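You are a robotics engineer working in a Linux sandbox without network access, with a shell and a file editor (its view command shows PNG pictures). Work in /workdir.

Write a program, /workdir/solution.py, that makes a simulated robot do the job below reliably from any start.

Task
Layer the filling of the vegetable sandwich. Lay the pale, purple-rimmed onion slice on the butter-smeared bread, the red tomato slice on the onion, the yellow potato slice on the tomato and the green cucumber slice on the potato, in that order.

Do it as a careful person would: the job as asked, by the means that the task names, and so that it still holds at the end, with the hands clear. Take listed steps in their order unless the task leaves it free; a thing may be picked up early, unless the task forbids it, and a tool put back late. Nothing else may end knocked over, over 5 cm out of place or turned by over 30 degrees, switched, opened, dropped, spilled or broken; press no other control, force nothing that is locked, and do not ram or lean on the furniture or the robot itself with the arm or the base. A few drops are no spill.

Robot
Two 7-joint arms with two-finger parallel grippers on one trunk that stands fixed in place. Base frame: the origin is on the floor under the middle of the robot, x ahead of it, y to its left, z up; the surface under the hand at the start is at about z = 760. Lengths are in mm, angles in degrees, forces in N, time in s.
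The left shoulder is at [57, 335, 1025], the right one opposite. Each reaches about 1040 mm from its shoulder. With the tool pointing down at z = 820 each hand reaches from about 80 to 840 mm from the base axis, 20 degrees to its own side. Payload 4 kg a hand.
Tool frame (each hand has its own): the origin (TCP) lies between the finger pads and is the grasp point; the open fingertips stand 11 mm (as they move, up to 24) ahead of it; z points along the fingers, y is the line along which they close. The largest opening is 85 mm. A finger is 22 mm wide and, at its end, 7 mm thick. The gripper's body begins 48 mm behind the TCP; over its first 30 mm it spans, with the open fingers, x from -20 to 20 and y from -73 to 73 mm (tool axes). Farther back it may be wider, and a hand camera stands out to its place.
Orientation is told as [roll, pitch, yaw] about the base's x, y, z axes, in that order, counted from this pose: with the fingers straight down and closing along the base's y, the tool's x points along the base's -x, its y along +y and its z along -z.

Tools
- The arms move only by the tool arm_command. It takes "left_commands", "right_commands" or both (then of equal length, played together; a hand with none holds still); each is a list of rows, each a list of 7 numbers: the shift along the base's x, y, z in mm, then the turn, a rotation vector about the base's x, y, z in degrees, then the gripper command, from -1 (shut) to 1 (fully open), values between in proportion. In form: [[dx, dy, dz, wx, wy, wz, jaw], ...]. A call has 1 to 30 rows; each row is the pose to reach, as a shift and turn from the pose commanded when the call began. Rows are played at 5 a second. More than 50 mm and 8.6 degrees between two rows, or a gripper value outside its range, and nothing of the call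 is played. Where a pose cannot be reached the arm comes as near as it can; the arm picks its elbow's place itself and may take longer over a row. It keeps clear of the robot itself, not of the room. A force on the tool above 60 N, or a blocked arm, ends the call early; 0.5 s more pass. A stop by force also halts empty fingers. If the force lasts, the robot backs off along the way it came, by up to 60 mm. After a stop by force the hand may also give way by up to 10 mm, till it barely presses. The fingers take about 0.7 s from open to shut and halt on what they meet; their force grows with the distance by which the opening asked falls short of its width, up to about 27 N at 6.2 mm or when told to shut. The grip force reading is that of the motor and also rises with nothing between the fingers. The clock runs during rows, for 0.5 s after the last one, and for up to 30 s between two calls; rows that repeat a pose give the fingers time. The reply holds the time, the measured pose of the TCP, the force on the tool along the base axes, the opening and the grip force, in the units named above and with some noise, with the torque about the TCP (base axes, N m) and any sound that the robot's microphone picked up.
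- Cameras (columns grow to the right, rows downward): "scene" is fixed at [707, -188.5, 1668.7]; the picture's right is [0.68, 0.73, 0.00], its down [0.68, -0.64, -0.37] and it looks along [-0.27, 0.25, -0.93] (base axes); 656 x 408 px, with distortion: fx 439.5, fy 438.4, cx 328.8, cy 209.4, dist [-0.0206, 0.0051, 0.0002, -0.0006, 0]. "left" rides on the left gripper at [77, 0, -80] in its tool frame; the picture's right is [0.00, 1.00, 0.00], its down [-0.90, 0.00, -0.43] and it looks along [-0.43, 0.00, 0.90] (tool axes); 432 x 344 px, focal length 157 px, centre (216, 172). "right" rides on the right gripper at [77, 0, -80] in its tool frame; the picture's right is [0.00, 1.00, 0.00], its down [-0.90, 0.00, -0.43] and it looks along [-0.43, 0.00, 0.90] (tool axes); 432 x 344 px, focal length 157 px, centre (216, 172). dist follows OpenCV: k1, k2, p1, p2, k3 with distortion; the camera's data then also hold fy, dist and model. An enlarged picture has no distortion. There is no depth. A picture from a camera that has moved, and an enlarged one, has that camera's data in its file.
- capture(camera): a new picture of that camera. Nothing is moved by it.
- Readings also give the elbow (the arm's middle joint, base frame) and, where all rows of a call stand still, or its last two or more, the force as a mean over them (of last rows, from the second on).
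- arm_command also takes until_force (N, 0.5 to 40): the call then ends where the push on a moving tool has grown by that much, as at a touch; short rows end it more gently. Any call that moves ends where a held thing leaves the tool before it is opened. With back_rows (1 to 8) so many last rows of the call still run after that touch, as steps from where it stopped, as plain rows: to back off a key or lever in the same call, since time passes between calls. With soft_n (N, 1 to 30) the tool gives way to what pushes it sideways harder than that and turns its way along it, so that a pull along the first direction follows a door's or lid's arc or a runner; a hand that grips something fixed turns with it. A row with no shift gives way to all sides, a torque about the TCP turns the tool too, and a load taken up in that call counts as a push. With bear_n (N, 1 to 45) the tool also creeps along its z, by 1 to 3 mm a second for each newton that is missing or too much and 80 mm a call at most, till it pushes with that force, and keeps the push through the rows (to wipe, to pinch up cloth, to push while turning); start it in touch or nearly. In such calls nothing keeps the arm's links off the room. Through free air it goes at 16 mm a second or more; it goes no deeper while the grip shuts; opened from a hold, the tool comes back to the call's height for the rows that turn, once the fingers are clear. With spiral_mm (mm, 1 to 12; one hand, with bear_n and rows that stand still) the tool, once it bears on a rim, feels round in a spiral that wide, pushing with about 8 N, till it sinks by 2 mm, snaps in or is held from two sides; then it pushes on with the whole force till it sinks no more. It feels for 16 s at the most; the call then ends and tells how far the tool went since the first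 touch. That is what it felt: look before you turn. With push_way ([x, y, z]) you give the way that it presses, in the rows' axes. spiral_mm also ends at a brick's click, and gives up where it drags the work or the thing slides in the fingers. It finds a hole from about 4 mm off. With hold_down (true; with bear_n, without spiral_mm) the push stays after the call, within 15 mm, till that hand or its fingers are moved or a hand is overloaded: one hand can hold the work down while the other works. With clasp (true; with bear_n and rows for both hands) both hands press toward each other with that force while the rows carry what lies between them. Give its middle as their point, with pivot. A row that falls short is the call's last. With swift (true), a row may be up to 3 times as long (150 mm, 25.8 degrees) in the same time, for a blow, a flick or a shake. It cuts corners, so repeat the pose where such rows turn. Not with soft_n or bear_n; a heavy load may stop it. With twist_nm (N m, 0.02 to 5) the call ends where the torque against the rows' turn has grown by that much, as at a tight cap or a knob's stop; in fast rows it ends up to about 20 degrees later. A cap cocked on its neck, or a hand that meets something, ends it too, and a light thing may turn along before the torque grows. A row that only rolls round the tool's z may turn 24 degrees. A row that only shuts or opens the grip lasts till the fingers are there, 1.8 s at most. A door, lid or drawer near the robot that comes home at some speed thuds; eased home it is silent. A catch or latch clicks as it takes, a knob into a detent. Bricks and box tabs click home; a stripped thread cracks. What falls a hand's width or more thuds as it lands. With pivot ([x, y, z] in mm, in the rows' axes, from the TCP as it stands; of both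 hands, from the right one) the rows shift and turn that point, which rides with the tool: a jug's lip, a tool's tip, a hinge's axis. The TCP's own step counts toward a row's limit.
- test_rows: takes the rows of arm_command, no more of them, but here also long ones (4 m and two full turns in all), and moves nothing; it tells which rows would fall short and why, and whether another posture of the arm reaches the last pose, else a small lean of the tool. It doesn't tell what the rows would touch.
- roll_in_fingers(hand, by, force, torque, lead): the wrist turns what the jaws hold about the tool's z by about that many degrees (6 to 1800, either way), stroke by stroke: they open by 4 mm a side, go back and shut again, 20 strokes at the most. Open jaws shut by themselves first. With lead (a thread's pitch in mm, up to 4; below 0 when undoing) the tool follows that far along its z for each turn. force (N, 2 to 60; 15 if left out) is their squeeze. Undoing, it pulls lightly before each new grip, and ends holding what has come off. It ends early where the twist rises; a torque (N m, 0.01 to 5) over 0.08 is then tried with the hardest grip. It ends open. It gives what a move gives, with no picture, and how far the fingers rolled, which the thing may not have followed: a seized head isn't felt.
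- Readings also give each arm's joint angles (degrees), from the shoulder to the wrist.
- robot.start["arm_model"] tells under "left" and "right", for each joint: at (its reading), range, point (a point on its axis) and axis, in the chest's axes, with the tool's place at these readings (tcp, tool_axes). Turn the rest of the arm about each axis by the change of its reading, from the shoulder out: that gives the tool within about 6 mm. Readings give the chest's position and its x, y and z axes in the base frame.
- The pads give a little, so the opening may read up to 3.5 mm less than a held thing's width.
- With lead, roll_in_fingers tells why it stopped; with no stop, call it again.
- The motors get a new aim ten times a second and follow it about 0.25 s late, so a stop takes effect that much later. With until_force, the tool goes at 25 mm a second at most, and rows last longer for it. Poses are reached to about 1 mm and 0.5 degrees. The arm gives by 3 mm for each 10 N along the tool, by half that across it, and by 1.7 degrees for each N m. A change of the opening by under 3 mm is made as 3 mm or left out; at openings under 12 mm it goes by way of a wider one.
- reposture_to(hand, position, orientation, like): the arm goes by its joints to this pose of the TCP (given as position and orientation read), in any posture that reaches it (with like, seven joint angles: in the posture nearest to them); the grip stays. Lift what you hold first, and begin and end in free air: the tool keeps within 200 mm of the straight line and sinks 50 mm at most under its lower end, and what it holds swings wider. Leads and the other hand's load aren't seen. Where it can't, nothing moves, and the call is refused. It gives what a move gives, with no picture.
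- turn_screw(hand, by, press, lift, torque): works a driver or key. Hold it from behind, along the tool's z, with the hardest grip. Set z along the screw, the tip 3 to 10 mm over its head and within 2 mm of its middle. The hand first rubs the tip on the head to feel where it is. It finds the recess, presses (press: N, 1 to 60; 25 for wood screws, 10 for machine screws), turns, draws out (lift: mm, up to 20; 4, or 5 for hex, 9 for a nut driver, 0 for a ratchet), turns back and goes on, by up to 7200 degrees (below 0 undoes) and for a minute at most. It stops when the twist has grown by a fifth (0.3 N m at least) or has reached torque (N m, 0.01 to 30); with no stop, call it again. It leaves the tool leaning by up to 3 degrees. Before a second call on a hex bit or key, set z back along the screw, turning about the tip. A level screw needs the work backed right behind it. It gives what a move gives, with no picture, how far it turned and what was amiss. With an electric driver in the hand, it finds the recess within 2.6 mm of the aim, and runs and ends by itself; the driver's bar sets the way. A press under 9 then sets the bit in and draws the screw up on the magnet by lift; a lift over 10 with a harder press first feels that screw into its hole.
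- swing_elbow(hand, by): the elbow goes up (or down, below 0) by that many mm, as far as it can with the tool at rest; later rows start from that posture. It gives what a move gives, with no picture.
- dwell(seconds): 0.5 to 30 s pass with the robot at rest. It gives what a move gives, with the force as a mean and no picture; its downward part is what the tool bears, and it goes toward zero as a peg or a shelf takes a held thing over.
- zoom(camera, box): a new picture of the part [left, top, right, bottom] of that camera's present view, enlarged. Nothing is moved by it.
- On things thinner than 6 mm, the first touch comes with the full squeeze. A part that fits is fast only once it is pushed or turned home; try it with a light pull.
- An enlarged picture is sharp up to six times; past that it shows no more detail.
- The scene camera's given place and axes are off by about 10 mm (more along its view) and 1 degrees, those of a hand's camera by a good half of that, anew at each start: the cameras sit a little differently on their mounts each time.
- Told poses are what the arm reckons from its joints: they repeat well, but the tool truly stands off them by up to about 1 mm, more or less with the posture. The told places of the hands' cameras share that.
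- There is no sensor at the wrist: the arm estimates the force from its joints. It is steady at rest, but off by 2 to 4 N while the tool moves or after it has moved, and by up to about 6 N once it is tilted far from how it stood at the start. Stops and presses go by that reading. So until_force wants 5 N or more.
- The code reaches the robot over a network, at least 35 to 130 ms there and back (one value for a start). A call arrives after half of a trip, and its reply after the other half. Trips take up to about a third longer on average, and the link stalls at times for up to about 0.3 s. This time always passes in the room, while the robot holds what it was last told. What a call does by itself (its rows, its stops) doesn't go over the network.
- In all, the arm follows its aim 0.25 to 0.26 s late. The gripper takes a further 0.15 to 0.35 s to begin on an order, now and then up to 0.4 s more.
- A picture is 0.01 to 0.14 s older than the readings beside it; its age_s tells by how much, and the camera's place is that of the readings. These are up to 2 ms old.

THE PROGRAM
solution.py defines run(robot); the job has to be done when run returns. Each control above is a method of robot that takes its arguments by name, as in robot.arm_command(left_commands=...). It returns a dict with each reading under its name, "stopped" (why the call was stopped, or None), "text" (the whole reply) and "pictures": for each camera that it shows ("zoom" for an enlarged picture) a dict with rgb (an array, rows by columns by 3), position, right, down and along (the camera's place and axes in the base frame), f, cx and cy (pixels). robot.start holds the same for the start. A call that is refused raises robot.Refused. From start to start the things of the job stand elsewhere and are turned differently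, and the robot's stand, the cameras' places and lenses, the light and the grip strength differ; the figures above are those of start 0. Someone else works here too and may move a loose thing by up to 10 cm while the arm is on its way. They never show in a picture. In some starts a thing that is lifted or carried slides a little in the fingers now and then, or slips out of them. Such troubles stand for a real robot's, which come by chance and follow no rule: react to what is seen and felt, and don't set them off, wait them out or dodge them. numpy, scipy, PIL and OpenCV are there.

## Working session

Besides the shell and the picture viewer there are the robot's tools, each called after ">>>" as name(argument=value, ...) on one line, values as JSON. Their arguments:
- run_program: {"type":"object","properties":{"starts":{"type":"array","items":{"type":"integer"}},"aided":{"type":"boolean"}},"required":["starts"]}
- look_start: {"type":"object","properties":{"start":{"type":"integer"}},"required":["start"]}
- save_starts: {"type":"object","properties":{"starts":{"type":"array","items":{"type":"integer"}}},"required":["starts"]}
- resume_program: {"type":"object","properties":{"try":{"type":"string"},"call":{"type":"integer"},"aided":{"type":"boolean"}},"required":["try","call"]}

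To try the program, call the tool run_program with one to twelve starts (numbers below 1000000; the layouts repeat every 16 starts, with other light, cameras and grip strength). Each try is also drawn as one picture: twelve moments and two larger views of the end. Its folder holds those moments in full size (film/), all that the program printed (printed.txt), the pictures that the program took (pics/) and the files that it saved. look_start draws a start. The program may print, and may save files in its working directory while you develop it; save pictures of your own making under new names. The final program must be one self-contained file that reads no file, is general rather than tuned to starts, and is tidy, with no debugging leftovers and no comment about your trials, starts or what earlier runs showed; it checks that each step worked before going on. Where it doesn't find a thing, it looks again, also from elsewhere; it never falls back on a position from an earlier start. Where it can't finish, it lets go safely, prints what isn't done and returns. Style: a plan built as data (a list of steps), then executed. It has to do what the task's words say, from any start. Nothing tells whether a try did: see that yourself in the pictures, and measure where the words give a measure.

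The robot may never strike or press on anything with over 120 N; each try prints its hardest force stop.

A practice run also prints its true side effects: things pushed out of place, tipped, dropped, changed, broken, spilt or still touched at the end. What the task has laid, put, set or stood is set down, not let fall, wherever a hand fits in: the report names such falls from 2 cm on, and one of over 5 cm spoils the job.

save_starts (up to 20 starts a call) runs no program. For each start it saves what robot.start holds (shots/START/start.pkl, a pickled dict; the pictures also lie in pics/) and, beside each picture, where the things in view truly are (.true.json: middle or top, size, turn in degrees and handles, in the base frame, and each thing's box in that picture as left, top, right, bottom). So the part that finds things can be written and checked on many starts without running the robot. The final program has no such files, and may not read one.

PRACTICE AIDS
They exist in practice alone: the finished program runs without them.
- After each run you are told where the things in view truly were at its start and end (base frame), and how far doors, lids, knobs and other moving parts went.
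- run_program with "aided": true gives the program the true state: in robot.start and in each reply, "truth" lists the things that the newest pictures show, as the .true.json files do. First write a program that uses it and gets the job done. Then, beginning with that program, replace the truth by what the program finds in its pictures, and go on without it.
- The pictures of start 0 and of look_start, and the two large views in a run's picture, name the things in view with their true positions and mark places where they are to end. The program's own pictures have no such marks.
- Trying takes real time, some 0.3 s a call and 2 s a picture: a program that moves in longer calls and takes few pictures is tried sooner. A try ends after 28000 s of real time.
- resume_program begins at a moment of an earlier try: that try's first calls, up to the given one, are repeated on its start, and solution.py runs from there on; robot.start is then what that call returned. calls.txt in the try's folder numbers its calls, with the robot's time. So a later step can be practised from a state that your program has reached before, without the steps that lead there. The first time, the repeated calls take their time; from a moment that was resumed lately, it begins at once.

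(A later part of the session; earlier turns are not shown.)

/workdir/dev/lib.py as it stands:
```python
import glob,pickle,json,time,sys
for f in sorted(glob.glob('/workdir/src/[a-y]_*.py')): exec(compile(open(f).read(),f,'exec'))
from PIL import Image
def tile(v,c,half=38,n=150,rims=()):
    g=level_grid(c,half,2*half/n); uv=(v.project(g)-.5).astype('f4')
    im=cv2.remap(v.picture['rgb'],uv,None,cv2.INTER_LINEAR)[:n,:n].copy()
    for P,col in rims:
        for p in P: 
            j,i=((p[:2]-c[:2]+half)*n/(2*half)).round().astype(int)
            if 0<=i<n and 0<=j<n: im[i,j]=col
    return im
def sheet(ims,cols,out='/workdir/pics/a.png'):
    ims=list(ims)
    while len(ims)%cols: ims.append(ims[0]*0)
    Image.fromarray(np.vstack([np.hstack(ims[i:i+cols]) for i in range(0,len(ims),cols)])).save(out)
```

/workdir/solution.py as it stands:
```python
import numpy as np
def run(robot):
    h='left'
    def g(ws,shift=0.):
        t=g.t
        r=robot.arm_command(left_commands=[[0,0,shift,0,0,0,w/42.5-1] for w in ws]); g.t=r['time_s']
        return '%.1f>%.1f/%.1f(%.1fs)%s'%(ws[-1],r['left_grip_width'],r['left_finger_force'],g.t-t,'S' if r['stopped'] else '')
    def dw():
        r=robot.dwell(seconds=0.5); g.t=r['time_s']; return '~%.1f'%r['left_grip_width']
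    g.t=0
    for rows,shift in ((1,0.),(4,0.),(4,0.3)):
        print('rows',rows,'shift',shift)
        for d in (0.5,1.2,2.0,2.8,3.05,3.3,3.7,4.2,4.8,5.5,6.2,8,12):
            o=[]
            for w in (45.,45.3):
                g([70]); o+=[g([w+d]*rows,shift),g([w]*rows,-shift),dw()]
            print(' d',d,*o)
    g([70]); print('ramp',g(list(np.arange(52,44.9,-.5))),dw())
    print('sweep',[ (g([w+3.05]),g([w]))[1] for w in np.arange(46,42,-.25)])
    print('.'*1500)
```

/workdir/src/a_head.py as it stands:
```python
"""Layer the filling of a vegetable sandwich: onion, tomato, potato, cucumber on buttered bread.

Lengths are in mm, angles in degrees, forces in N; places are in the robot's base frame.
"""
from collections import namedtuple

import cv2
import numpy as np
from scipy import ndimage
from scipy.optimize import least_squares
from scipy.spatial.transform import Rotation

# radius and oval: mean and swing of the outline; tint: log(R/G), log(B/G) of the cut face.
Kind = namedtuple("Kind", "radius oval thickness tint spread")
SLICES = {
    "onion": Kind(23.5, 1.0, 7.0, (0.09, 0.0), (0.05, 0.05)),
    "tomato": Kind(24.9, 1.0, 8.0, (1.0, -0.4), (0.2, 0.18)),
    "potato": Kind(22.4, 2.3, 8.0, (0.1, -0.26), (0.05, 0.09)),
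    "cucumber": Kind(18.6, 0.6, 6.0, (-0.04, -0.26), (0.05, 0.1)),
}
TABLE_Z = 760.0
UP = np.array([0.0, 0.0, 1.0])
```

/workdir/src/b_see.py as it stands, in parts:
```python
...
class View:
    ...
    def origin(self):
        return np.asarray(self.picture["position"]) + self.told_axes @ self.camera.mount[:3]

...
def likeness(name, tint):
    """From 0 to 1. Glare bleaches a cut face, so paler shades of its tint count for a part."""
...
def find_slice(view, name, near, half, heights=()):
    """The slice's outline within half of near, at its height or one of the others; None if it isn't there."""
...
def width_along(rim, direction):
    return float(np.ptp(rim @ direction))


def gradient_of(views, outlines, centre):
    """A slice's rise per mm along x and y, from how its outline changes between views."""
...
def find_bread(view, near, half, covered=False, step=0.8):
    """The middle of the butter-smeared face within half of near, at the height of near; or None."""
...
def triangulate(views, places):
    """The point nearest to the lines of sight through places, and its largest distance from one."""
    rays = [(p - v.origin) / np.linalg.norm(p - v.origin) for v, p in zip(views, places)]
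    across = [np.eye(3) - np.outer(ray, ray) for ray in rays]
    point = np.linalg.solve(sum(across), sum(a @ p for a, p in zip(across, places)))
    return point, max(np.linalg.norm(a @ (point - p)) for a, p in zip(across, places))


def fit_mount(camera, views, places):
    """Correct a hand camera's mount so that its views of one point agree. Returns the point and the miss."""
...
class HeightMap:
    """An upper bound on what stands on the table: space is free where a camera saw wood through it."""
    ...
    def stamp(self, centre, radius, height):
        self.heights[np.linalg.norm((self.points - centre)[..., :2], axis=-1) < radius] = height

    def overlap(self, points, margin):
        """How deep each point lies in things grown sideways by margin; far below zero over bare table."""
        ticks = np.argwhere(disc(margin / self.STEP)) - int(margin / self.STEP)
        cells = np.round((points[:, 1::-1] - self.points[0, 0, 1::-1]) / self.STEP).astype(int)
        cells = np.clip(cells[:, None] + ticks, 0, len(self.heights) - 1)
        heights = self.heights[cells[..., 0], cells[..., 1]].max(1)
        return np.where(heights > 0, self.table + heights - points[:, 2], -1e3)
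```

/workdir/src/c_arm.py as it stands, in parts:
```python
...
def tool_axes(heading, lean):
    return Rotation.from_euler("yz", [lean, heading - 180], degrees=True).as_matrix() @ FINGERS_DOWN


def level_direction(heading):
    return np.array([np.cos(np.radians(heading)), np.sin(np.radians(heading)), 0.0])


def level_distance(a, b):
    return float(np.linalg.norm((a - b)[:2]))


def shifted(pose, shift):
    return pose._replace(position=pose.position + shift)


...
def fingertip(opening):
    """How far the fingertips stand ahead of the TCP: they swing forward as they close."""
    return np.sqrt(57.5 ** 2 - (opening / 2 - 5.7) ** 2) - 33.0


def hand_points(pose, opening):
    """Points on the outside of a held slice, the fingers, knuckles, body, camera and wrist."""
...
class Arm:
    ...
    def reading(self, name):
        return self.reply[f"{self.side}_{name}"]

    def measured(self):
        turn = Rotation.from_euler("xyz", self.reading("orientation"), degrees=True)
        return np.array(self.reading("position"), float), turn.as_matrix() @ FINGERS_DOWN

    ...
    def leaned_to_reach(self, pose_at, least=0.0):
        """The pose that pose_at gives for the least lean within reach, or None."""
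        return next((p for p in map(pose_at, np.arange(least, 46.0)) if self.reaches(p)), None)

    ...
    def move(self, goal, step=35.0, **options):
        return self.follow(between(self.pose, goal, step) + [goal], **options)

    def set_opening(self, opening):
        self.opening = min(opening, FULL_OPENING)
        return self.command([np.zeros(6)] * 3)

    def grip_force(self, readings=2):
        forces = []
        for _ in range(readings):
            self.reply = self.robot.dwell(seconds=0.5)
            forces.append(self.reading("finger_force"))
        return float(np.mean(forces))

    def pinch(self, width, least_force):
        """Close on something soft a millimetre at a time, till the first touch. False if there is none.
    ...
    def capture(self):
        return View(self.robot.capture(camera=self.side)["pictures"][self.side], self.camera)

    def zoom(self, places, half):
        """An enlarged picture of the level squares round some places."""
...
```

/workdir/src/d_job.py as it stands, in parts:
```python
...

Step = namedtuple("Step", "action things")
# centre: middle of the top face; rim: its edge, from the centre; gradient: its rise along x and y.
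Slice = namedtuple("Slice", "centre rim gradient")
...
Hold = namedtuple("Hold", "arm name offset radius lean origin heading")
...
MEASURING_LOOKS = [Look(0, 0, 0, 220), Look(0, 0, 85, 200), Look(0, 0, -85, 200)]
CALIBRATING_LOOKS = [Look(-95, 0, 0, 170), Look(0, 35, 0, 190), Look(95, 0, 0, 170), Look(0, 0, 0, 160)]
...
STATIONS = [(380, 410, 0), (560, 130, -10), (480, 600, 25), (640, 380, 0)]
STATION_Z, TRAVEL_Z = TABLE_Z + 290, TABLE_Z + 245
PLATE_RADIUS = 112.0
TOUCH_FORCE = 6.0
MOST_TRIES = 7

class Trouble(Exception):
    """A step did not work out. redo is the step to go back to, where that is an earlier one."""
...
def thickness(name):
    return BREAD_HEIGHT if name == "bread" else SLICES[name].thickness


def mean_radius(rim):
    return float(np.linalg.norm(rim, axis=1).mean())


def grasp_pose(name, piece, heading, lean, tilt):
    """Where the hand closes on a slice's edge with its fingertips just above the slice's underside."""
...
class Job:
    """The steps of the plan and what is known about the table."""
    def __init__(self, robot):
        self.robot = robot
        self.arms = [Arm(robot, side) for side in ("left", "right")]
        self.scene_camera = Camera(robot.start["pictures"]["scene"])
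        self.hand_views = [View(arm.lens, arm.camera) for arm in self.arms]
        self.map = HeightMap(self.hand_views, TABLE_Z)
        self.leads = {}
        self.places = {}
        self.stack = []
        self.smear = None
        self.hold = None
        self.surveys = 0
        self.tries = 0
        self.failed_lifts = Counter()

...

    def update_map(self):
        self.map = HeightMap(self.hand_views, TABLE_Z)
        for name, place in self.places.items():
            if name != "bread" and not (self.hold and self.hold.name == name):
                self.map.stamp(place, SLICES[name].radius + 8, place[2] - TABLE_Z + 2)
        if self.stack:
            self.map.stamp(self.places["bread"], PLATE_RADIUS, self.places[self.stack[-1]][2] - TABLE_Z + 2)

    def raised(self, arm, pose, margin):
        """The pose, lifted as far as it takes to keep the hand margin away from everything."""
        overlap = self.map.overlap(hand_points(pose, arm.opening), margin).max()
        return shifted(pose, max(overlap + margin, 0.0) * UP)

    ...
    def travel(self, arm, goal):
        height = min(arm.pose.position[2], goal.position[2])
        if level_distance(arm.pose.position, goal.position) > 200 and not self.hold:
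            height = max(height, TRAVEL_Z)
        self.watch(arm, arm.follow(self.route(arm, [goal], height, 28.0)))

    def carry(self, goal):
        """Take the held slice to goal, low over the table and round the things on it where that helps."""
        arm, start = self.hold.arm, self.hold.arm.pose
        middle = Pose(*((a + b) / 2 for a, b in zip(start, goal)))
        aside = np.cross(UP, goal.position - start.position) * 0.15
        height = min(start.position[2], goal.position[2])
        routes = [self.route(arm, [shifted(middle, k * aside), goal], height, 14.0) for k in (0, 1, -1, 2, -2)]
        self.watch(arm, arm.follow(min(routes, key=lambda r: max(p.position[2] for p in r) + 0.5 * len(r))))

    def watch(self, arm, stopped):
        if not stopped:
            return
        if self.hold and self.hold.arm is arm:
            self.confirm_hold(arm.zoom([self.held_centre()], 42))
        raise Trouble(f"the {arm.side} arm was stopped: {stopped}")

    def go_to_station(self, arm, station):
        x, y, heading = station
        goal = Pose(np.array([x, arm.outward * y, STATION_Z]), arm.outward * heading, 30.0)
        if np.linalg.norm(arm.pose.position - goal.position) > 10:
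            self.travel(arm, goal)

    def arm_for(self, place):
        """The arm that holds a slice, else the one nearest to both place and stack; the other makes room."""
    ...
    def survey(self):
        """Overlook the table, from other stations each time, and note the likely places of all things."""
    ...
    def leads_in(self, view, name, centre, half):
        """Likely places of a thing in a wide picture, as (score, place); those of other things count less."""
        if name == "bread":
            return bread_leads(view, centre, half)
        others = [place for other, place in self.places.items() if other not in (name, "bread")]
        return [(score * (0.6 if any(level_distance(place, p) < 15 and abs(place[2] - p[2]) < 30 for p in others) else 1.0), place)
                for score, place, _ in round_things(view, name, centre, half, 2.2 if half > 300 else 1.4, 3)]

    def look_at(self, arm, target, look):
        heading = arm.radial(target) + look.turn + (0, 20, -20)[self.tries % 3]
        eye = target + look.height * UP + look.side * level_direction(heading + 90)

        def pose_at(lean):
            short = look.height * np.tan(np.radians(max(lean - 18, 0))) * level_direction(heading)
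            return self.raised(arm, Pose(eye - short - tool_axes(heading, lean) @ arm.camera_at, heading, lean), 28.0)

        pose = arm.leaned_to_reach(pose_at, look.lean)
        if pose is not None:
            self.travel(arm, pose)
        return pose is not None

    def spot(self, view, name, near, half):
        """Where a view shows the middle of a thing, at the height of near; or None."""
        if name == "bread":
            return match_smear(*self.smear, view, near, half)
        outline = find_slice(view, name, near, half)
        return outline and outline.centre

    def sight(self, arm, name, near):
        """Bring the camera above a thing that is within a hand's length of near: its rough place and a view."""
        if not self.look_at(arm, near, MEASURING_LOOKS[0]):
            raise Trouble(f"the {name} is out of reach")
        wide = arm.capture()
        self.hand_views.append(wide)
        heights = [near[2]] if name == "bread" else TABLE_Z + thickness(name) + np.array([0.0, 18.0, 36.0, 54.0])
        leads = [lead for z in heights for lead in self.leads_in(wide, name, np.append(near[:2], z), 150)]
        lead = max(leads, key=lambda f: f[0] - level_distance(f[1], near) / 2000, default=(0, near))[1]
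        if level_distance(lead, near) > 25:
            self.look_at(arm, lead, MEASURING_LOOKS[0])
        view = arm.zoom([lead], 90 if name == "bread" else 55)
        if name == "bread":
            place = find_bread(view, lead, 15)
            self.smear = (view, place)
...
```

```bash
cd /workdir && python3 - <<'EOF'
s=open('src/a_head.py').read()
s=s.replace("from collections import namedtuple","from collections import Counter, namedtuple")
s=s.replace("TABLE_Z = 760.0\n",'LAYERS = ["bread", "onion", "tomato", "potato", "cucumber"]\nTABLE_Z = 760.0\nBREAD_HEIGHT, PLATE_HEIGHT = 32.0, 20.0\n')
open('src/a_head.py','w').write(s)
s=open('src/d_job.py').read()
s=s.replace('''Step = namedtuple("Step", "action things")''','''Step = namedtuple("Step", "action thing")''')
a=s.index('    def update_map(self):'); b=s.index('    def raised(self')
s=s[:a]+'''    def update_map(self):
        self.map = HeightMap(self.hand_views, TABLE_Z)
        if self.smear:
            self.map.stamp(self.places["bread"], PLATE_RADIUS, PLATE_HEIGHT)
            self.map.stamp(self.places["bread"], BREAD_RADIUS, self.places["bread"][2] - TABLE_Z)
        for name, place in sorted(self.places.items(), key=lambda item: item[1][2]):
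            if name in self.measured:
                self.map.stamp(place, SLICES[name].radius + 9, place[2] - TABLE_Z)

'''+s[b:]
s=s.replace("PLATE_RADIUS = 112.0\n","PLATE_RADIUS, BREAD_RADIUS = 115.0, 68.0\nCARRY_HEIGHT = 36.0\n")
s=s.replace("        self.places = {}\n","        self.places = {}\n        self.measured = set()\n")
s=s.replace('''        height = min(arm.pose.position[2], goal.position[2])
        if level_distance(arm''','''        height = max(arm.pose.position[2], goal.position[2])
        if level_distance(arm''')
s=s.replace('''        height = min(start.position[2], goal.position[2])
''','''        height = TABLE_Z + CARRY_HEIGHT + fingertip(arm.opening)
''')
a=s.index('        if name == "bread":\n            place = find_bread(view, lead, 15)')
s=s[:a]+'''        if name == "bread":
            return find_bread(view, lead, 15), view
        outline = find_slice(view, name, lead, 15, lead[2] + np.array([-12.0, 12.0]))
        return outline and outline.centre, view

    def measure(self, arm, name):
        """Locate a thing from several sides; a camera's first use also finds how it sits on its hand."""
        place, first = self.sight(arm, name, self.places[name])
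        if place is None:
            return None
        if name == "bread":
            self.smear, self.places[name] = (first, place), place
        self.update_map()
        views = [first]
        for look in MEASURING_LOOKS[1:] + ([] if arm.calibrated else CALIBRATING_LOOKS):
            if self.look_at(arm, place, look):
                views.append(arm.zoom([place], 58))
        for half in (22, 8):
            seen = [(v, p) for v in views for p in [self.spot(v, name, place, half)] if p is not None]
            if len(seen) < (2 if arm.calibrated else 6):
                raise Trouble(f"the {name} does not show from enough sides")
            place, miss = triangulate(*zip(*seen)) if arm.calibrated else fit_mount(arm.camera, *zip(*seen))
            if miss > 2.0 or not TABLE_Z < place[2] < TABLE_Z + 100:
                raise Trouble(f"the views of the {name} do not agree")
            if name == "bread":
                self.smear = (first, place)
        arm.calibrated = True
        if name == "bread":
            return Slice(place, None, np.zeros(2))
        traced = [(v, o) for v, _ in seen for o in [find_slice(v, name, place, 6)] if o]
        if len(traced) < 2:
            raise Trouble(f"the {name} has no clear outline")
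        views, outlines = zip(*traced)
        if self.mistaken(name, place, outlines):
            return None
        return Slice(place, np.mean([o.rim for o in outlines], 0), gradient_of(views, outlines, place))

    def mistaken(self, name, place, outlines):
        """Whether what was measured is a layer of the stack or looks more like another slice."""
        def fit(kind):
            size = np.mean([mean_radius(o.rim) for o in outlines]) - SLICES[kind].radius
            return np.mean([np.log(likeness(kind, o.tint) + 0.02) for o in outlines]) - 0.5 * (size / 1.5) ** 2

        return (any(level_distance(place, self.places[n]) < 8 and abs(place[2] - self.places[n][2]) < 3 for n in self.stack[1:])
                or any(fit(kind) > fit(name) + 1.0 for kind in SLICES if kind not in self.stack))

    def find(self, name):
        """Measure a thing at its last place; if it isn't near there, the next try looks elsewhere."""
        if name not in self.places and self.leads.get(name):
            self.places[name] = self.leads[name].pop(0)
        if name not in self.places:
            self.put_back()
            self.survey()
        if name not in self.places:
            raise Trouble(f"the {name} is nowhere to be seen")
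        arm = self.arm_for(self.places[name])
        if self.stack and not arm.calibrated and self.measure(arm, self.stack[-1]) is None:
            raise Trouble(f"the {self.stack[-1]} has gone from its place", Step("check", self.stack[-1]))
        found = self.measure(arm, name)
        if found is None:
            self.forget(name)
            raise Trouble(f"the {name} is not where it was expected")
        self.places[name], self.leads[name] = found.centre, []
        if name != "bread":
            self.measured.add(name)
        self.update_map()
        return arm, found

    def forget(self, name):
        del self.places[name]
        self.measured.discard(name)
        if name == "bread":
            self.smear = None

    # -------- taking a slice

    def choose_grasp(self, arm, name, piece):
        """The grasp with the most room round the hand, the least lean and the squarest bite: (pose, tilt)."""
        self.map.stamp(piece.centre, mean_radius(piece.rim) + 10, 0)
        radial = arm.radial(piece.centre)
        slope = np.degrees(np.arctan(np.linalg.norm(piece.gradient)))
        options = [(turn, 0.0) for turn in range(-110, 111, 10)]
        if slope > 0:
            uphill = (np.degrees(np.arctan2(*piece.gradient[::-1])) - radial + 180) % 360 - 180
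            options = [(uphill, slope), (uphill - np.copysign(180, uphill), -slope)]
        narrowest = min(width_along(piece.rim, ray) for ray in RAYS)
        choices = []
        for turn, tilt in options:
            pose = arm.leaned_to_reach(lambda lean: grasp_pose(name, piece, radial + turn, lean, tilt), tilt)
            if pose is None or abs(turn) > 125:
                continue
            across = piece.rim @ level_direction(pose.heading + 90)
            skew = abs((piece.rim[across.argmax()] - piece.rim[across.argmin()]) @ level_direction(pose.heading))
            points = hand_points(pose, np.ptp(across) + SPARE_OPENING)
            crowding = sum(weight * np.sqrt(np.sum(self.map.overlap(points, margin) > -2))
                           for margin, weight in ((0, 25), (4, 15), (8, 8), (16, 3), (24, 1.5)))
            cost = (crowding + 0.8 * (pose.lean - tilt) + 0.8 * skew + 2.0 * (np.ptp(across) - narrowest)
                    + 0.05 * abs(turn - (0, 60, -60)[self.tries % 3]))
            choices.append((cost, pose, tilt))
        if not choices:
            raise Trouble(f"the {name} is out of reach")
        return min(choices, key=lambda c: c[0])[1:]

    def feel_table(self, arm, grasp, width):
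        """Touch the table with the open fingertips, and return the grasp at the height that is felt."""
        expected = grasp.position[2] - 1.0 - (fingertip(width) - fingertip(arm.opening))
        goal = shifted(grasp, (expected - 4.0 - grasp.position[2]) * UP)
        if not arm.move(goal, step=2.0, until_force=TOUCH_FORCE):
            return shifted(grasp, -2.0 * UP)
        error = arm.pose.position[2] - expected
        if error > 3.5:
            raise Trouble("a fingertip met something above the table")
        return shifted(grasp, np.clip(error, -2.0, 2.0) * UP)

    def pick(self, name):
        if self.hold and self.hold.name == name:
            return
        self.put_back()
        arm, piece = self.find(name)
        on_table = piece.centre[2] < TABLE_Z + thickness(name) + 3.5
        if on_table:
            piece = piece._replace(centre=np.append(piece.centre[:2], TABLE_Z + thickness(name)))
        if on_table or np.linalg.norm(piece.gradient) < LEVEL_SLOPE:
            piece = piece._replace(gradient=np.zeros(2))
        grasp, tilt = self.choose_grasp(arm, name, piece)
        width = width_along(piece.rim, level_direction(grasp.heading + 90))
        arm.set_opening(width + SPARE_OPENING)
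        self.travel(arm, shifted(grasp, 25 * UP))
        outline = find_slice(arm.zoom([piece.centre], 42), name, piece.centre, 10)
        if not tilt:
            if outline is None:
                raise Trouble(f"the {name} has moved")
            grasp = shifted(grasp, outline.centre - piece.centre)
            piece = piece._replace(centre=outline.centre)
        try:
            self.watch(arm, arm.move(shifted(grasp, 15 * UP), step=10.0))
            if on_table:
                grasp = self.feel_table(arm, grasp, width)
                arm.move(grasp)
            elif arm.move(grasp, step=3.0, until_force=TOUCH_FORCE) and arm.pose.position[2] > grasp.position[2] + 3:
                raise Trouble(f"a fingertip met something beside the {name}")
            if not arm.pinch(width, CONTACT_FORCE if self.failed_lifts[name] < 2 else 1.2):
                raise Trouble(f"the fingers did not meet the {name}")
        except Trouble:
            self.back_off(arm)
            raise
        position, axes = arm.measured()
        offset = (piece.centre + (grasp.position - position) * [0, 0, -1] - position) @ axes
        self.hold = Hold(arm, name, offset, mean_radius(piece.rim), grasp.lean - tilt,
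                         np.append(piece.centre[:2], piece.centre[2] - thickness(name)), grasp.heading)
        self.measured.discard(name)
        arm.move(shifted(grasp, 17 * UP), step=5.0)
        if tilt:
            arm.move(shifted(grasp, 25 * UP)._replace(lean=self.hold.lean))
        try:
            self.confirm_hold(arm.zoom([self.held_centre()], 42))
        except Trouble:
            self.failed_lifts[name] += 1
            raise
        self.update_map()

    def held_centre(self):
        position, axes = self.hold.arm.measured()
        return position + axes @ self.hold.offset

    def confirm_hold(self, view):
        """Note how the slice sits in the fingers now, or that it has left them."""
        hold, expected = self.hold, self.held_centre()
        outline = find_slice(view, hold.name, expected, 8)
        if outline and abs(mean_radius(outline.rim) / hold.radius - 1) < 0.07:
            position, axes = hold.arm.measured()
            self.hold = hold._replace(offset=(outline.centre - position) @ axes)
        elif hold.arm.grip_force(4) < 0.8 * CONTACT_FORCE:
            self.places[hold.name] = np.append(expected[:2], TABLE_Z + thickness(hold.name))
            self.hold = None
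            self.back_off(hold.arm)
            raise Trouble(f"the {hold.name} is not in the fingers", Step("pick", hold.name))

    def back_off(self, arm):
        arm.set_opening(arm.opening + 10)
        arm.move(shifted(arm.pose, 45 * UP), step=15.0)

    # -------- laying it

    def resting_pose(self, foot, heading):
        """The pose in which the held slice lies level with its underside at foot."""
        centre = foot + thickness(self.hold.name) * UP
        return Pose(centre - tool_axes(heading, self.hold.lean) @ self.hold.offset, heading, self.hold.lean)

    def set_down(self, foot, heading):
        arm, name = self.hold.arm, self.hold.name
        rest = self.resting_pose(foot, heading)
        self.watch(arm, arm.move(shifted(rest, 16 * UP), step=15.0))
        for _ in range(3):
            arm.move(shifted(rest, 1.5 * UP), step=4.0, until_force=TOUCH_FORCE)
            if arm.pose.position[2] < rest.position[2] + 5:
                break
        self.places[name] = self.held_centre()
        self.hold = None
        self.back_off(arm)
        self.measured.add(name)
        self.update_map()

    def put_back(self):
        if self.hold:
            self.carry(self.resting_pose(self.hold.origin + 20 * UP, self.hold.heading))
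            self.set_down(self.hold.origin, self.hold.heading)

    def lay(self, name):
        if not self.hold:
            raise Trouble(f"the {name} is not in the fingers", Step("pick", name))
        arm, under = self.hold.arm, self.stack[-1]
        heading = arm.radial(self.places[under]) + (0, 25, -25)[self.tries % 3]
        self.carry(self.resting_pose(self.places[under] + 18 * UP - 62 * level_direction(heading), heading))
        view = arm.zoom([self.places[under], self.held_centre()], 44)
        self.confirm_hold(view)
        foot = self.spot(view, under, self.places[under], 8)
        if foot is None:
            raise Trouble(f"the {under} has moved", Step("check", under))
        self.set_down(foot, heading)

    def seated(self, name, found):
        under = self.places[self.stack[-1]]
        return (level_distance(found.centre, under) < (15.0 if self.stack[-1] == "bread" else 6.0)
                and abs(found.centre[2] - under[2] - thickness(name)) < 4.0
                and np.linalg.norm(found.gradient) < LEVEL_SLOPE)

    def check(self, name):
        """Measure a layer where it lies, and count it to the stack if it lies squarely on the one before."""
        del self.stack[LAYERS.index(name):]
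        arm, found = self.find(name)
        if self.stack and not self.seated(name, found):
            bread = find_bread(arm.capture(), self.places["bread"], 130, covered=True)
            if bread is not None and level_distance(bread, self.places["bread"]) > 8:
                shift = bread - self.places["bread"]
                self.places.update({layer: self.places[layer] + shift for layer in self.stack})
            if not self.seated(name, found):
                raise Trouble(f"the {name} does not lie squarely on the {self.stack[-1]}", Step("pick", name))
        self.stack.append(name)

    def withdraw(self):
        self.put_back()
        for arm in self.arms:
            self.go_to_station(arm, STATIONS[0])


PLAN = [
    Step("survey", None),
    Step("check", "bread"),
    *(Step(action, name) for name in LAYERS[1:] for action in ("pick", "lay", "check")),
    Step("withdraw", None),
]


def give_up(job):
    for _ in range(3):
        try:
            job.withdraw()
            break
        except (Trouble, job.robot.Refused) as trouble:
            print(f"withdraw: {trouble}")
    missing = [name for name in LAYERS[1:] if name not in job.stack]
    print("Not done:", ", ".join(f"the {name} is not laid" for name in missing) or "the hands are not at rest")


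def run(robot):
    job, tries, index = Job(robot), Counter(), 0
    while index < len(PLAN):
        step = PLAN[index]
        job.tries = tries[step]
        try:
            getattr(job, step.action)(*filter(None, [step.thing]))
            index += 1
        except (Trouble, robot.Refused) as trouble:
            print(f"{step.action} {step.thing or ''}: {trouble}")
            tries[step] += 1
            if tries[step] == MOST_TRIES:
                give_up(job)
                return
            index = min(index, PLAN.index(getattr(trouble, "redo", None) or step))
    print("Done: onion, tomato, potato and cucumber lie on the buttered bread in that order.")
'''
s=s.replace("TOUCH_FORCE = 6.0\n","SPARE_OPENING = 13.0\nLEVEL_SLOPE = 0.15\nTOUCH_FORCE = 6.0\n")
open('src/d_job.py','w').write(s)
EOF
cat > dev/log.py <<'EOF'


# ======================= development logging (not part of the final program)
import pickle, traceback, functools, time as _time
_LOG=open('log.txt','w'); _TRUTH={}; _DATA=[]; _T=[0.]
_N={'onion':'onion slice','tomato':'tomato slice','potato':'boiled potato slice','cucumber':'cucumber slice','bread':'butter-smeared bread slice'}
def _p(*a): print('%6.1f'%_T[0],*a,file=_LOG); _LOG.flush()
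def _r(x,n=1): return None if x is None else np.round(np.asarray(x,float),n).tolist()
def _top(n):
    t=_TRUTH.get(_N[n])
    return t and np.array([*t['centre'][:2],t['top_z'] if 'top_z' in t else t['foot_top_z'][1]])
def _err(n,p):
    t=_top(n); return None if t is None or p is None else _r(p-t)
class _Proxy:
    def __init__(s,r): s._r=r; s.start=r.start; s.Refused=r.Refused; s._see(r.start)
    def _see(s,rep):
        _T[0]=rep.get('time_s',_T[0])
        for t in rep.get('truth',[]): _TRUTH[t['name']]=t
    def __getattr__(s,n):
        f=getattr(s._r,n)
        def g(**k):
            rep=f(**k); s._see(rep)
            if rep.get('stopped'): _p('   STOP',n,rep['stopped'][:90])
            if 'sound' in rep.get('text','').lower() : _p('   SOUND',[l for l in rep['text'].splitlines() if 'sound' in l.lower()])
            return rep
        return g
def _wrap(cls,name,after):
    f=getattr(cls,name) if isinstance(cls,type) else cls[name]
    @functools.wraps(f)
    def g(*a,**k):
        r=f(*a,**k); after(r,*a,**k); return r
    if isinstance(cls,type): setattr(cls,name,g)
    else: cls[name]=g
_G=globals()
for _s in ('survey','check','pick','lay','withdraw'):
    def _mk(s,f=None):
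        f=getattr(Job,s)
        def g(self,*a):
            _p('==',s,*a,'try',self.tries)
            try: return f(self,*a)
            except Trouble as e: _p('!!',e); raise
        setattr(Job,s,g)
    _mk(_s)
_wrap(Job,'survey',lambda r,s:_p(' leads',{n:(_r(p[:2],0),_err(n,p),len(s.leads.get(n,[]))) for n,p in s.places.items()}))
_wrap(Job,'sight',lambda r,s,a,n,near:_p(' sight',a.side,n,_r(r[0]),'err',_err(n,r[0]),'cam z',_r(r[1].origin[2],0),'lean',a.pose.lean))
_wrap(Job,'measure',lambda r,s,a,n:_p(' measure',n,r and (_r(r.centre),'err',_err(n,r.centre),'grad',_r(r.gradient,2),r.rim is not None and _r([f(width_along(r.rim,d) for d in RAYS) for f in (min,max)]))))
_wrap(_G,'triangulate',lambda r,v,p:_p('   tri',len(v),_r(r[0]),'miss %.2f'%r[1]))
_wrap(_G,'fit_mount',lambda r,c,v,p:_p('   mount',len(v),_r(c.mount,2),_r(r[0]),'miss %.2f'%r[1]))
_wrap(Job,'choose_grasp',lambda r,s,a,n,p:_p(' grasp',a.side,n,'turn %.0f lean %.0f tilt %.0f'%(r[0].heading-a.radial(p.centre),r[0].lean,r[1])))
_wrap(Job,'feel_table',lambda r,s,a,g,w:_p('   table',_r(r.position[2]-g.position[2]),'F',a.reading('ft_force')))
_wrap(Job,'confirm_hold',lambda r,s,v:_p('   hold',_r(s.hold.offset),'err',_err(s.hold.name,s.held_centre()),'gf',s.hold.arm.reading('finger_force'),'w',s.hold.arm.reading('grip_width'),'tilt',_TRUTH.get(_N[s.hold.name],{}).get('tilt')))
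_wrap(Job,'set_down',lambda r,s,f,h:_p('   set down at',_r(f),'err',_err(s.stack[-1],f)))
_wrap(Arm,'set_opening',lambda r,a,o:_p('     jaw %.1f'%o,a.reading('grip_width'),a.reading('finger_force')) if a.reading('finger_force')>.17 else None)
_wrap(Arm,'pinch',lambda r,a,w,f:_p('   PINCH',r,'vision %.1f asked %.1f'%(w,a.opening),'read',a.reading('grip_width'),'gf',a.reading('finger_force')))
def _fol(r,a,poses,**k):
    e=np.linalg.norm(a.measured()[0]-poses[-1].position)
    if e>2.5 and not r: _p('   SHORT',a.side,_r(poses[-1].position),poses[-1].heading,poses[-1].lean,'by %.1f'%e,a.reading('joint angles'))
    _T.append(max(p.position[2] for p in poses))
_wrap(Arm,'follow',_fol)
_wrap(Job,'carry',lambda r,s,g:_p('   carry top',_r(_T[-1]),'goal',_r(g.position)))
def _keep(r,a,*x): _DATA.append(dict(t=_T[0],side=a.side,pic=r.picture,mount=a.camera.mount.copy(),cast=a.camera.cast,args=x,truth={k:_TRUTH.get(v) for k,v in _N.items()}))
_wrap(Arm,'zoom',_keep); _wrap(Arm,'capture',_keep)
_run=run
def run(robot):
    try: _run(_Proxy(robot))
    except Exception: _p(traceback.format_exc()); raise
    finally: pickle.dump(_DATA,open('data.pkl','wb'))
EOF
cat > build.sh <<'EOF'
#!/bin/bash
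cd /workdir
if [ "$1" = final ]; then cat src/*.py > solution.py; else cat src/*.py dev/log.py > solution.py; fi
python3 -m py_compile solution.py && wc -l solution.py
EOF
chmod +x build.sh; ./build.sh; python3 - <<'EOF'
import pickle,time
exec(open('/workdir/dev/lib.py').read())
class R: start=pickle.load(open('/workdir/shots/0/start.pkl','rb'))
j=Job(R)
for a in j.arms: print(a.pose,a.camera_at,a.camera_axes.round(2),a.shoulder)
EOF
```

```text
1077 solution.py
Pose(position=array([ 473.5,  266.7, 1072.1]), heading=np.float64(-180.0), lean=0.0) [ 76.7          0.33962596 -79.99952909] [[-0.   -0.9  -0.43]
 [ 1.   -0.   -0.  ]
 [ 0.   -0.43  0.9 ]] [  57.3  334.6 1024.6]
Pose(position=array([ 496.1, -221.6, 1046.7]), heading=np.float64(180.0), lean=0.0) [ 77.06077975   0.23933747 -79.83432183] [[-0.   -0.9  -0.43]
 [ 1.   -0.   -0.  ]
 [ 0.   -0.43  0.9 ]] [  57.9 -335.  1024.6]
```

>>> run_program(starts=[0], aided=true)

```text
start 0: the program ran to its end; ended at 821 s after 544 calls; force stops 0; side effects: none; picture: runs/009_start0/film.png
truly, at the start (base frame, mm): onion slice middle [714.0, 34.0, 764.0], turned -94.0 degrees; butter-smeared bread slice middle [462.0, -33.0, 786.0]; tomato slice middle [595.0, 128.0, 764.0], turned -18.0 degrees; boiled potato slice middle [424.0, 117.0, 764.0], turned -96.0 degrees; cucumber slice middle [796.0, -19.0, 763.0], turned 112.0 degrees; steel butter spoon middle [453.0, -231.0, 766.0], turned 77.0 degrees; bread slice middle [448.0, -38.0, 773.0]; steel plate of salad slices middle [490.0, 405.0, 769.0], turned -90.0 degrees; speckled side plate middle [446.0, -41.0, 769.0], turned -90.0 degrees; tomato ketchup bottle flip lid middle [825.0, -350.0, 960.0], turned to -0.0 degrees (shut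 0.0, open 150.0); tomato ketchup bottle middle [825.0, -350.0, 858.0], turned -98.0 degrees; tiny steel salt bowl middle [802.0, -255.0, 774.0], turned -90.0 degrees; lunch box lid middle [680.0, -523.0, 827.0], turned to -0.0 degrees (shut 0.0, open 105.0); block of soft butter middle [785.0, 261.0, 777.0]; steel butter dish middle [785.0, 260.0, 767.0], turned -90.0 degrees; small steel dip bowl middle [838.0, -150.0, 778.0], turned -90.0 degrees
truly, at the end (base frame, mm): onion slice middle [493.0, 0.0, 795.0], turned -121.0 degrees; butter-smeared bread slice middle [465.0, -29.0, 785.0]; tomato slice middle [475.0, -26.0, 801.0], turned -54.0 degrees; boiled potato slice middle [453.0, -47.0, 808.0], turned -61.0 degrees; cucumber slice middle [795.0, -17.0, 763.0], turned 111.0 degrees; steel plate of salad slices middle [490.0, 405.0, 769.0], turned -90.0 degrees; steel butter spoon middle [453.0, -231.0, 766.0], turned 77.0 degrees; lunch box lid middle [680.0, -523.0, 827.0], turned to -0.0 degrees (shut 0.0, open 105.0); steel plate of onion and potato middle [490.0, 660.0, 769.0], turned -90.0 degrees; lunch box middle [680.0, -520.0, 782.0], turned -2.0 degrees
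truly, parts that move: tomato ketchup bottle flip lid turns from 0 (shut) to 150 (open) degrees: -0 at the start, -0 to -0 on the way, -0 at the end; lunch box lid turns from 0 (shut) to 105 (open) degrees: -0 at the start, -0 to -0 on the way, -0 at the end
check tomato: the views of the tomato do not agree
check potato: the potato does not show from enough sides
check potato: the potato does not show from enough sides
check potato: the potato does not show from enough sides
check potato: the potato does not show from enough sides
check potato: the potato does not show from enough sides
check potato: the potato does not show from enough sides
lay cucumber: the cucumber is not in the fingers
lay cucumber: the cucumber is not in the fingers
lay cucumber: the cucumber is not in the fingers
lay cucumber: the cucumber is not in the fingers
pick cucumber: the views of the cucumber do not agree
pick cucumber: the views of the cucumber do not agree
pick cucumber: the cucumber has no clear outline
pick cucumber: the cucumber is not in the fingers
pick cucumber: the cucumber is not in the fingers
pick cucumber: the fingers did not meet the cucumber
pick cucumber: the fingers did not meet the cucumber
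Not done: the cucumber is not laid
```

```bash
cd /workdir && cut -c1-200 runs/009_start0/log.txt | head -150
```

```text
   0.0 == survey try 0
  14.4  leads {'bread': ([438.0, -33.0], [-24.0, 0.0, 0.0], 2), 'onion': ([697.0, 29.0], [-17.2, -5.4, 0.0], 2), 'tomato': ([589.0, 123.0], [-6.0, -4.8, 0.0], 2), 'potato': ([428.0, 125.0], [4.4, 8.4,
  14.4 == check bread try 0
  29.2  sight right bread [456.0, -22.8, 792.0] err [-6.0, 10.2, 0.0] cam z 1094.0 lean 0.0
  52.3    mount 7 [2.93, 0.83, -0.51, -0.33, 0.9, 0.42] [459.5, -30.9, 791.7] miss 0.28
  52.3    mount 7 [2.91, 0.9, -0.66, -0.33, 0.91, 0.4] [459.5, -31.3, 791.9] miss 0.24
  52.3  measure bread ([459.5, -31.3, 791.9], 'err', [-2.5, 1.7, -0.1], 'grad', [0.0, 0.0], False)
  52.3 == pick onion try 0
  62.5  sight left bread [465.0, -29.0, 791.9] err [3.0, 4.0, -0.1] cam z 1012.0 lean 0.0
  87.2    mount 7 [4.31, 1.95, -1.72, -0.21, 0.07, 0.0] [460.7, -31.3, 791.9] miss 0.22
  87.2    mount 7 [4.31, 1.94, -1.72, -0.21, 0.07, -0.0] [460.7, -31.5, 792.0] miss 0.22
  87.2  measure bread ([460.7, -31.5, 792.0], 'err', [-1.3, 1.5, -0.0], 'grad', [0.0, 0.0], False)
  91.4  sight left onion [715.4, 33.9, 767.0] err [1.4, -0.1, 0.0] cam z 989.0 lean 0.0
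  96.9    tri 3 [715.4, 33.9, 767.6] miss 0.19
  96.9    tri 3 [715.4, 33.9, 767.6] miss 0.19
  96.9  measure onion ([715.4, 33.9, 767.6], 'err', [1.4, -0.1, 0.6], 'grad', [0.0, 0.01], [45.5, 49.1])
  96.9  grasp left onion turn -10 lean 2 tilt 0
  99.3      jaw 58.5 58.3 0.2
 106.2    SHORT left [714.4, 35.0, 775.8] -34.556526107418264 2.0 by 3.8 [-145.5, -79.8, -108.4, 28.7, -69.9, 88.6, 27.4]
 106.2    table -2.0 F [-0.1, 0.7, 5.2]
 108.8      jaw 48.0 48.2 0.4
 119.2      jaw 45.3 45.7 0.7
 121.3    PINCH True vision 45.5 asked 45.3 read 45.7 gf 0.7
 122.9    SHORT left [714.4, 35.0, 798.3] -34.556526107418264 2.0 by 4.5 [-145.3, -78.6, -108.1, 29.3, -69.8, 89.4, 27.4]
 122.9    hold [0.2, -0.2, 14.3] err [1.7, -0.4, 0.6] gf 0.5 w 45.7 tilt 0
 122.9 == lay onion try 0
 132.1    carry top 935.4 goal [418.1, 12.7, 831.1]
 132.1    hold [-0.3, -0.2, 14.3] err [1.0, -0.4, 0.0] gf 0.5 w 45.7 tilt 0
 138.4    set down at [460.4, -31.7, 791.9] err [-1.6, 1.3, -0.1]
 138.4 == check onion try 0
 148.4  sight right onion [459.2, -32.0, 797.0] err [-0.8, 0.0, -2.0] cam z 1095.0 lean 0.0
 154.3    tri 3 [459.3, -31.9, 799.1] miss 0.21
 154.3    tri 3 [459.3, -31.9, 799.1] miss 0.22
 154.3  measure onion ([459.3, -31.9, 799.1], 'err', [-0.7, 0.1, 0.1], 'grad', [-0.01, -0.01], [44.9, 48.5])
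 154.3 == pick tomato try 0
 163.2  sight left tomato [594.6, 128.1, 774.0] err [-0.4, 0.1, 6.0] cam z 991.0 lean 0.0
 168.8    tri 3 [594.8, 128.2, 769.5] miss 0.70
 168.8    tri 3 [594.6, 128.1, 769.4] miss 0.40
 168.8  measure tomato ([594.6, 128.1, 769.4], 'err', [-0.4, 0.1, 1.4], 'grad', [0.05, 0.03], [46.4, 50.4])
 168.8  grasp left tomato turn 0 lean 0 tilt 0
 178.2    STOP arm_command stopped in row 13 (left hand): the force on the tool changed by as much as was asked; the 
 178.2    table -0.3 F [0.9, 0.2, 1.6]
 188.7      jaw 49.2 50.0 1.0
 190.8    PINCH True vision 49.4 asked 49.2 read 50.0 gf 0.5
 192.3    hold [0.1, 0.2, 13.9] err [-2.1, 0.7, -0.9] gf 0.3 w 50.0 tilt 1
 192.3 == lay tomato try 0
 200.1    carry top 934.0 goal [413.6, 10.0, 839.1]
 200.1    hold [0.0, 0.1, 13.9] err [-2.1, 1.3, -1.4] gf 0.8 w 50.0 tilt 1
 206.4    set down at [460.2, -31.8, 799.1] err [0.2, 0.2, 0.1]
 206.4 == check tomato try 0
 216.5  sight right tomato [459.8, -31.4, 780.0] err [-3.2, 1.6, -28.0] cam z 1095.0 lean 0.0
 222.7    tri 3 [459.3, -33.5, 808.6] miss 4.11
 222.7 !! the views of the tomato do not agree
 222.7 == check tomato try 1
 225.4  sight right tomato [459.6, -31.7, 780.0] err [-3.4, 1.3, -28.0] cam z 1094.0 lean 0.0
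 231.8    tri 3 [461.2, -31.4, 805.4] miss 1.78
 231.8    tri 3 [461.1, -32.5, 807.0] miss 0.42
 231.8  measure tomato ([461.1, -32.5, 807.0], 'err', [-1.9, 0.5, -1.0], 'grad', [0.02, -0.04], [47.6, 51.6])
 231.8 == pick potato try 0
 239.8  sight left potato [424.7, 118.5, 768.0] err [0.7, 1.5, 0.0] cam z 1106.0 lean 0.0
 245.2    tri 3 [424.8, 118.5, 768.1] miss 0.23
 245.2    tri 3 [424.8, 118.5, 768.0] miss 0.24
 245.2  measure potato ([424.8, 118.5, 768.0], 'err', [0.8, 1.5, 0.0], 'grad', [-0.01, -0.02], [40.3, 49.3])
 245.2  grasp left potato turn -10 lean 0 tilt 0
 255.6    STOP arm_command stopped in row 12 (left hand): the force on the tool changed by as much as was asked; the 
 255.6    table -0.2 F [-0.3, 0.6, 1.0]
 268.2      jaw 39.2 39.6 1.4
 270.3    PINCH True vision 40.3 asked 39.2 read 39.6 gf 1.0
 271.9    hold [-2.0, -0.1, 15.4] err [0.1, -0.0, -0.0] gf 0.7 w 39.6 tilt 0
 271.9 == lay potato try 0
 277.7    carry top 934.0 goal [416.6, 7.8, 848.4]
 277.7    hold [-3.2, 1.5, 15.4] err [-1.7, 0.1, -1.0] gf 0.6 w 39.6 tilt 1
 284.0    set down at [462.1, -32.8, 807.0] err [-0.9, 0.2, -1.0]
 284.0 == check potato try 0
 294.1  sight right potato [462.9, -31.4, 780.0] err [-0.1, 1.6, -36.0] cam z 1096.0 lean 0.0
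 300.3 !! the potato does not show from enough sides
 300.3 == check potato try 1
 303.1  sight right potato [462.7, -31.6, 780.0] err [-0.3, 1.4, -36.0] cam z 1095.0 lean 0.0
 309.3 !! the potato does not show from enough sides
 309.3 == check potato try 2
 312.4  sight right potato [462.9, -31.7, 780.0] err [-0.1, 1.3, -36.0] cam z 1095.0 lean 0.0
 318.2 !! the potato does not show from enough sides
 318.2 == check potato try 3
 320.5  sight right potato [463.0, -31.3, 780.0] err [-0.0, 1.7, -36.0] cam z 1096.0 lean 0.0
 326.7 !! the potato does not show from enough sides
 326.7 == check potato try 4
 329.5  sight right potato [462.6, -31.4, 780.0] err [-0.4, 1.6, -36.0] cam z 1095.0 lean 0.0
 335.7 !! the potato does not show from enough sides
 335.7 == check potato try 5
 338.9  sight right potato [462.8, -31.5, 780.0] err [-0.2, 1.5, -36.0] cam z 1095.0 lean 0.0
 344.7 !! the potato does not show from enough sides
 344.7 == check potato try 6
 346.9  sight right potato [462.9, -31.5, 780.0] err [-0.1, 1.5, -36.0] cam z 1095.0 lean 0.0
 353.2    tri 2 [462.8, -31.9, 811.8] miss 0.16
 353.2    tri 3 [462.8, -31.9, 813.3] miss 0.11
 353.2  measure potato ([462.8, -31.9, 813.3], 'err', [-0.2, 1.1, -2.7], 'grad', [-0.01, 0.03], [41.1, 49.9])
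 353.2 == pick cucumber try 0
 358.1  sight right cucumber [796.4, -16.9, 754.0] err [0.4, 2.1, -12.0] cam z 988.0 lean 4.0
 363.9    tri 3 [795.5, -17.6, 766.4] miss 0.20
 363.9    tri 3 [795.5, -17.6, 766.5] miss 0.21
 363.9  measure cucumber ([795.5, -17.6, 766.5], 'err', [-0.5, 1.4, 0.5], 'grad', [0.0, 0.01], [35.2, 38.1])
 363.9  grasp right cucumber turn 0 lean 16 tilt 0
 373.3    SHORT right [794.7, -18.6, 779.2] 23.281422812699663 16.0 by 3.4 [-147.6, -81.2, -107.0, 26.4, -75.7, 75.0, 17.1]
 373.3    table -2.0 F [0.4, 1.1, 3.3]
 375.8      jaw 40.1 40.7 0.2
 377.9    PINCH True vision 37.6 asked 40.1 read 40.7 gf 0.9
 379.4    SHORT right [794.7, -18.6, 801.1] 23.281422812699663 16.0 by 4.7 [-148.0, -80.3, -106.6, 24.8, -75.2, 76.9, 15.4]
 379.4    hold [-0.9, 0.9, 18.6] err [2.3, 0.9, 12.9] gf 0.0 w 40.3 tilt 0
 379.4 == lay cucumber try 0
 390.3    carry top 972.5 goal [409.2, -70.9, 855.4]
 397.3 !! the cucumber is not in the fingers
 397.3 == pick cucumber try 0
 400.3  sight right cucumber [435.8, -76.3, 778.0] err [-359.2, -59.3, 12.0] cam z 1106.0 lean 0.0
 406.6    tri 3 [434.4, -76.4, 794.1] miss 0.65
 406.6    tri 3 [434.0, -76.5, 793.1] miss 0.80
 406.6  measure cucumber ([434.0, -76.5, 793.1], 'err', [-361.0, -59.5, 27.1], 'grad', [-0.1, -0.13], [35.6, 37.7])
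 406.6  grasp right cucumber turn 17 lean -9 tilt -9
 417.0      jaw 40.0 39.2 0.6
 419.1    PINCH True vision 37.5 asked 40.0 read 39.2 gf 0.3
 421.8    hold [5.6, -3.3, 18.3] err [-357.4, -49.9, 51.7] gf 0.0 w 39.2 tilt 0
 421.8 == lay cucumber try 1
 425.7    carry top 934.0 goal [433.9, -93.0, 855.6]
 432.9 !! the cucumber is not in the fingers
 432.9 == pick cucumber try 0
 435.9  sight right cucumber [433.9, -75.7, 778.0] err [-361.1, -58.7, 12.0] cam z 1104.0 lean 0.0
 441.8    tri 3 [434.1, -76.2, 792.2] miss 0.25
 441.8    tri 3 [433.6, -76.3, 794.1] miss 0.71
 441.8  measure cucumber ([433.6, -76.3, 794.1], 'err', [-361.4, -59.3, 28.1], 'grad', [-0.04, -0.03], [34.8, 38.6])
 441.8  grasp right cucumber turn -60 lean 0 tilt 0
 457.6      jaw 35.5 36.0 0.4
 462.1      jaw 34.6 34.9 0.3
 466.5      jaw 33.7 33.8 0.2
 469.7      jaw 37.0 36.7 0.2
 470.9      jaw 32.8 32.8 0.6
 475.3      jaw 31.9 32.0 0.4
 479.7      jaw 31.0 31.3 0.6
 483.0      jaw 34.3 33.8 0.3
 484.1      jaw 30.1 30.2 0.3
 486.2    PINCH True vision 34.8 asked 30.1 read 30.2 gf 0.5
 487.8    hold [7.6, -0.2, 18.3] err [-356.6, -59.8, 45.0] gf 0.0 w 30.2 tilt 0
 487.8 == lay cucumber try 2
 492.9    carry top 934.0 goal [394.8, -46.3, 855.5]
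 500.2 !! the cucumber is not in the fingers
 500.2 == pick cucumber try 0
 505.1  sight right cucumber [439.1, -73.2, 778.0] err [-355.9, -56.2, 12.0] cam z 1106.0 lean 0.0
 510.9    tri 3 [439.3, -73.2, 793.2] miss 0.14
 510.9    tri 3 [439.0, -73.7, 793.7] miss 0.64
 510.9  measure cucumber ([439.0, -73.7, 793.7], 'err', [-356.0, -56.7, 27.7], 'grad', [0.06, 0.04], [36.7, 37.9])
 510.9  grasp right cucumber turn -70 lean 0 tilt 0
 532.1      jaw 36.6 34.6 0.6
```

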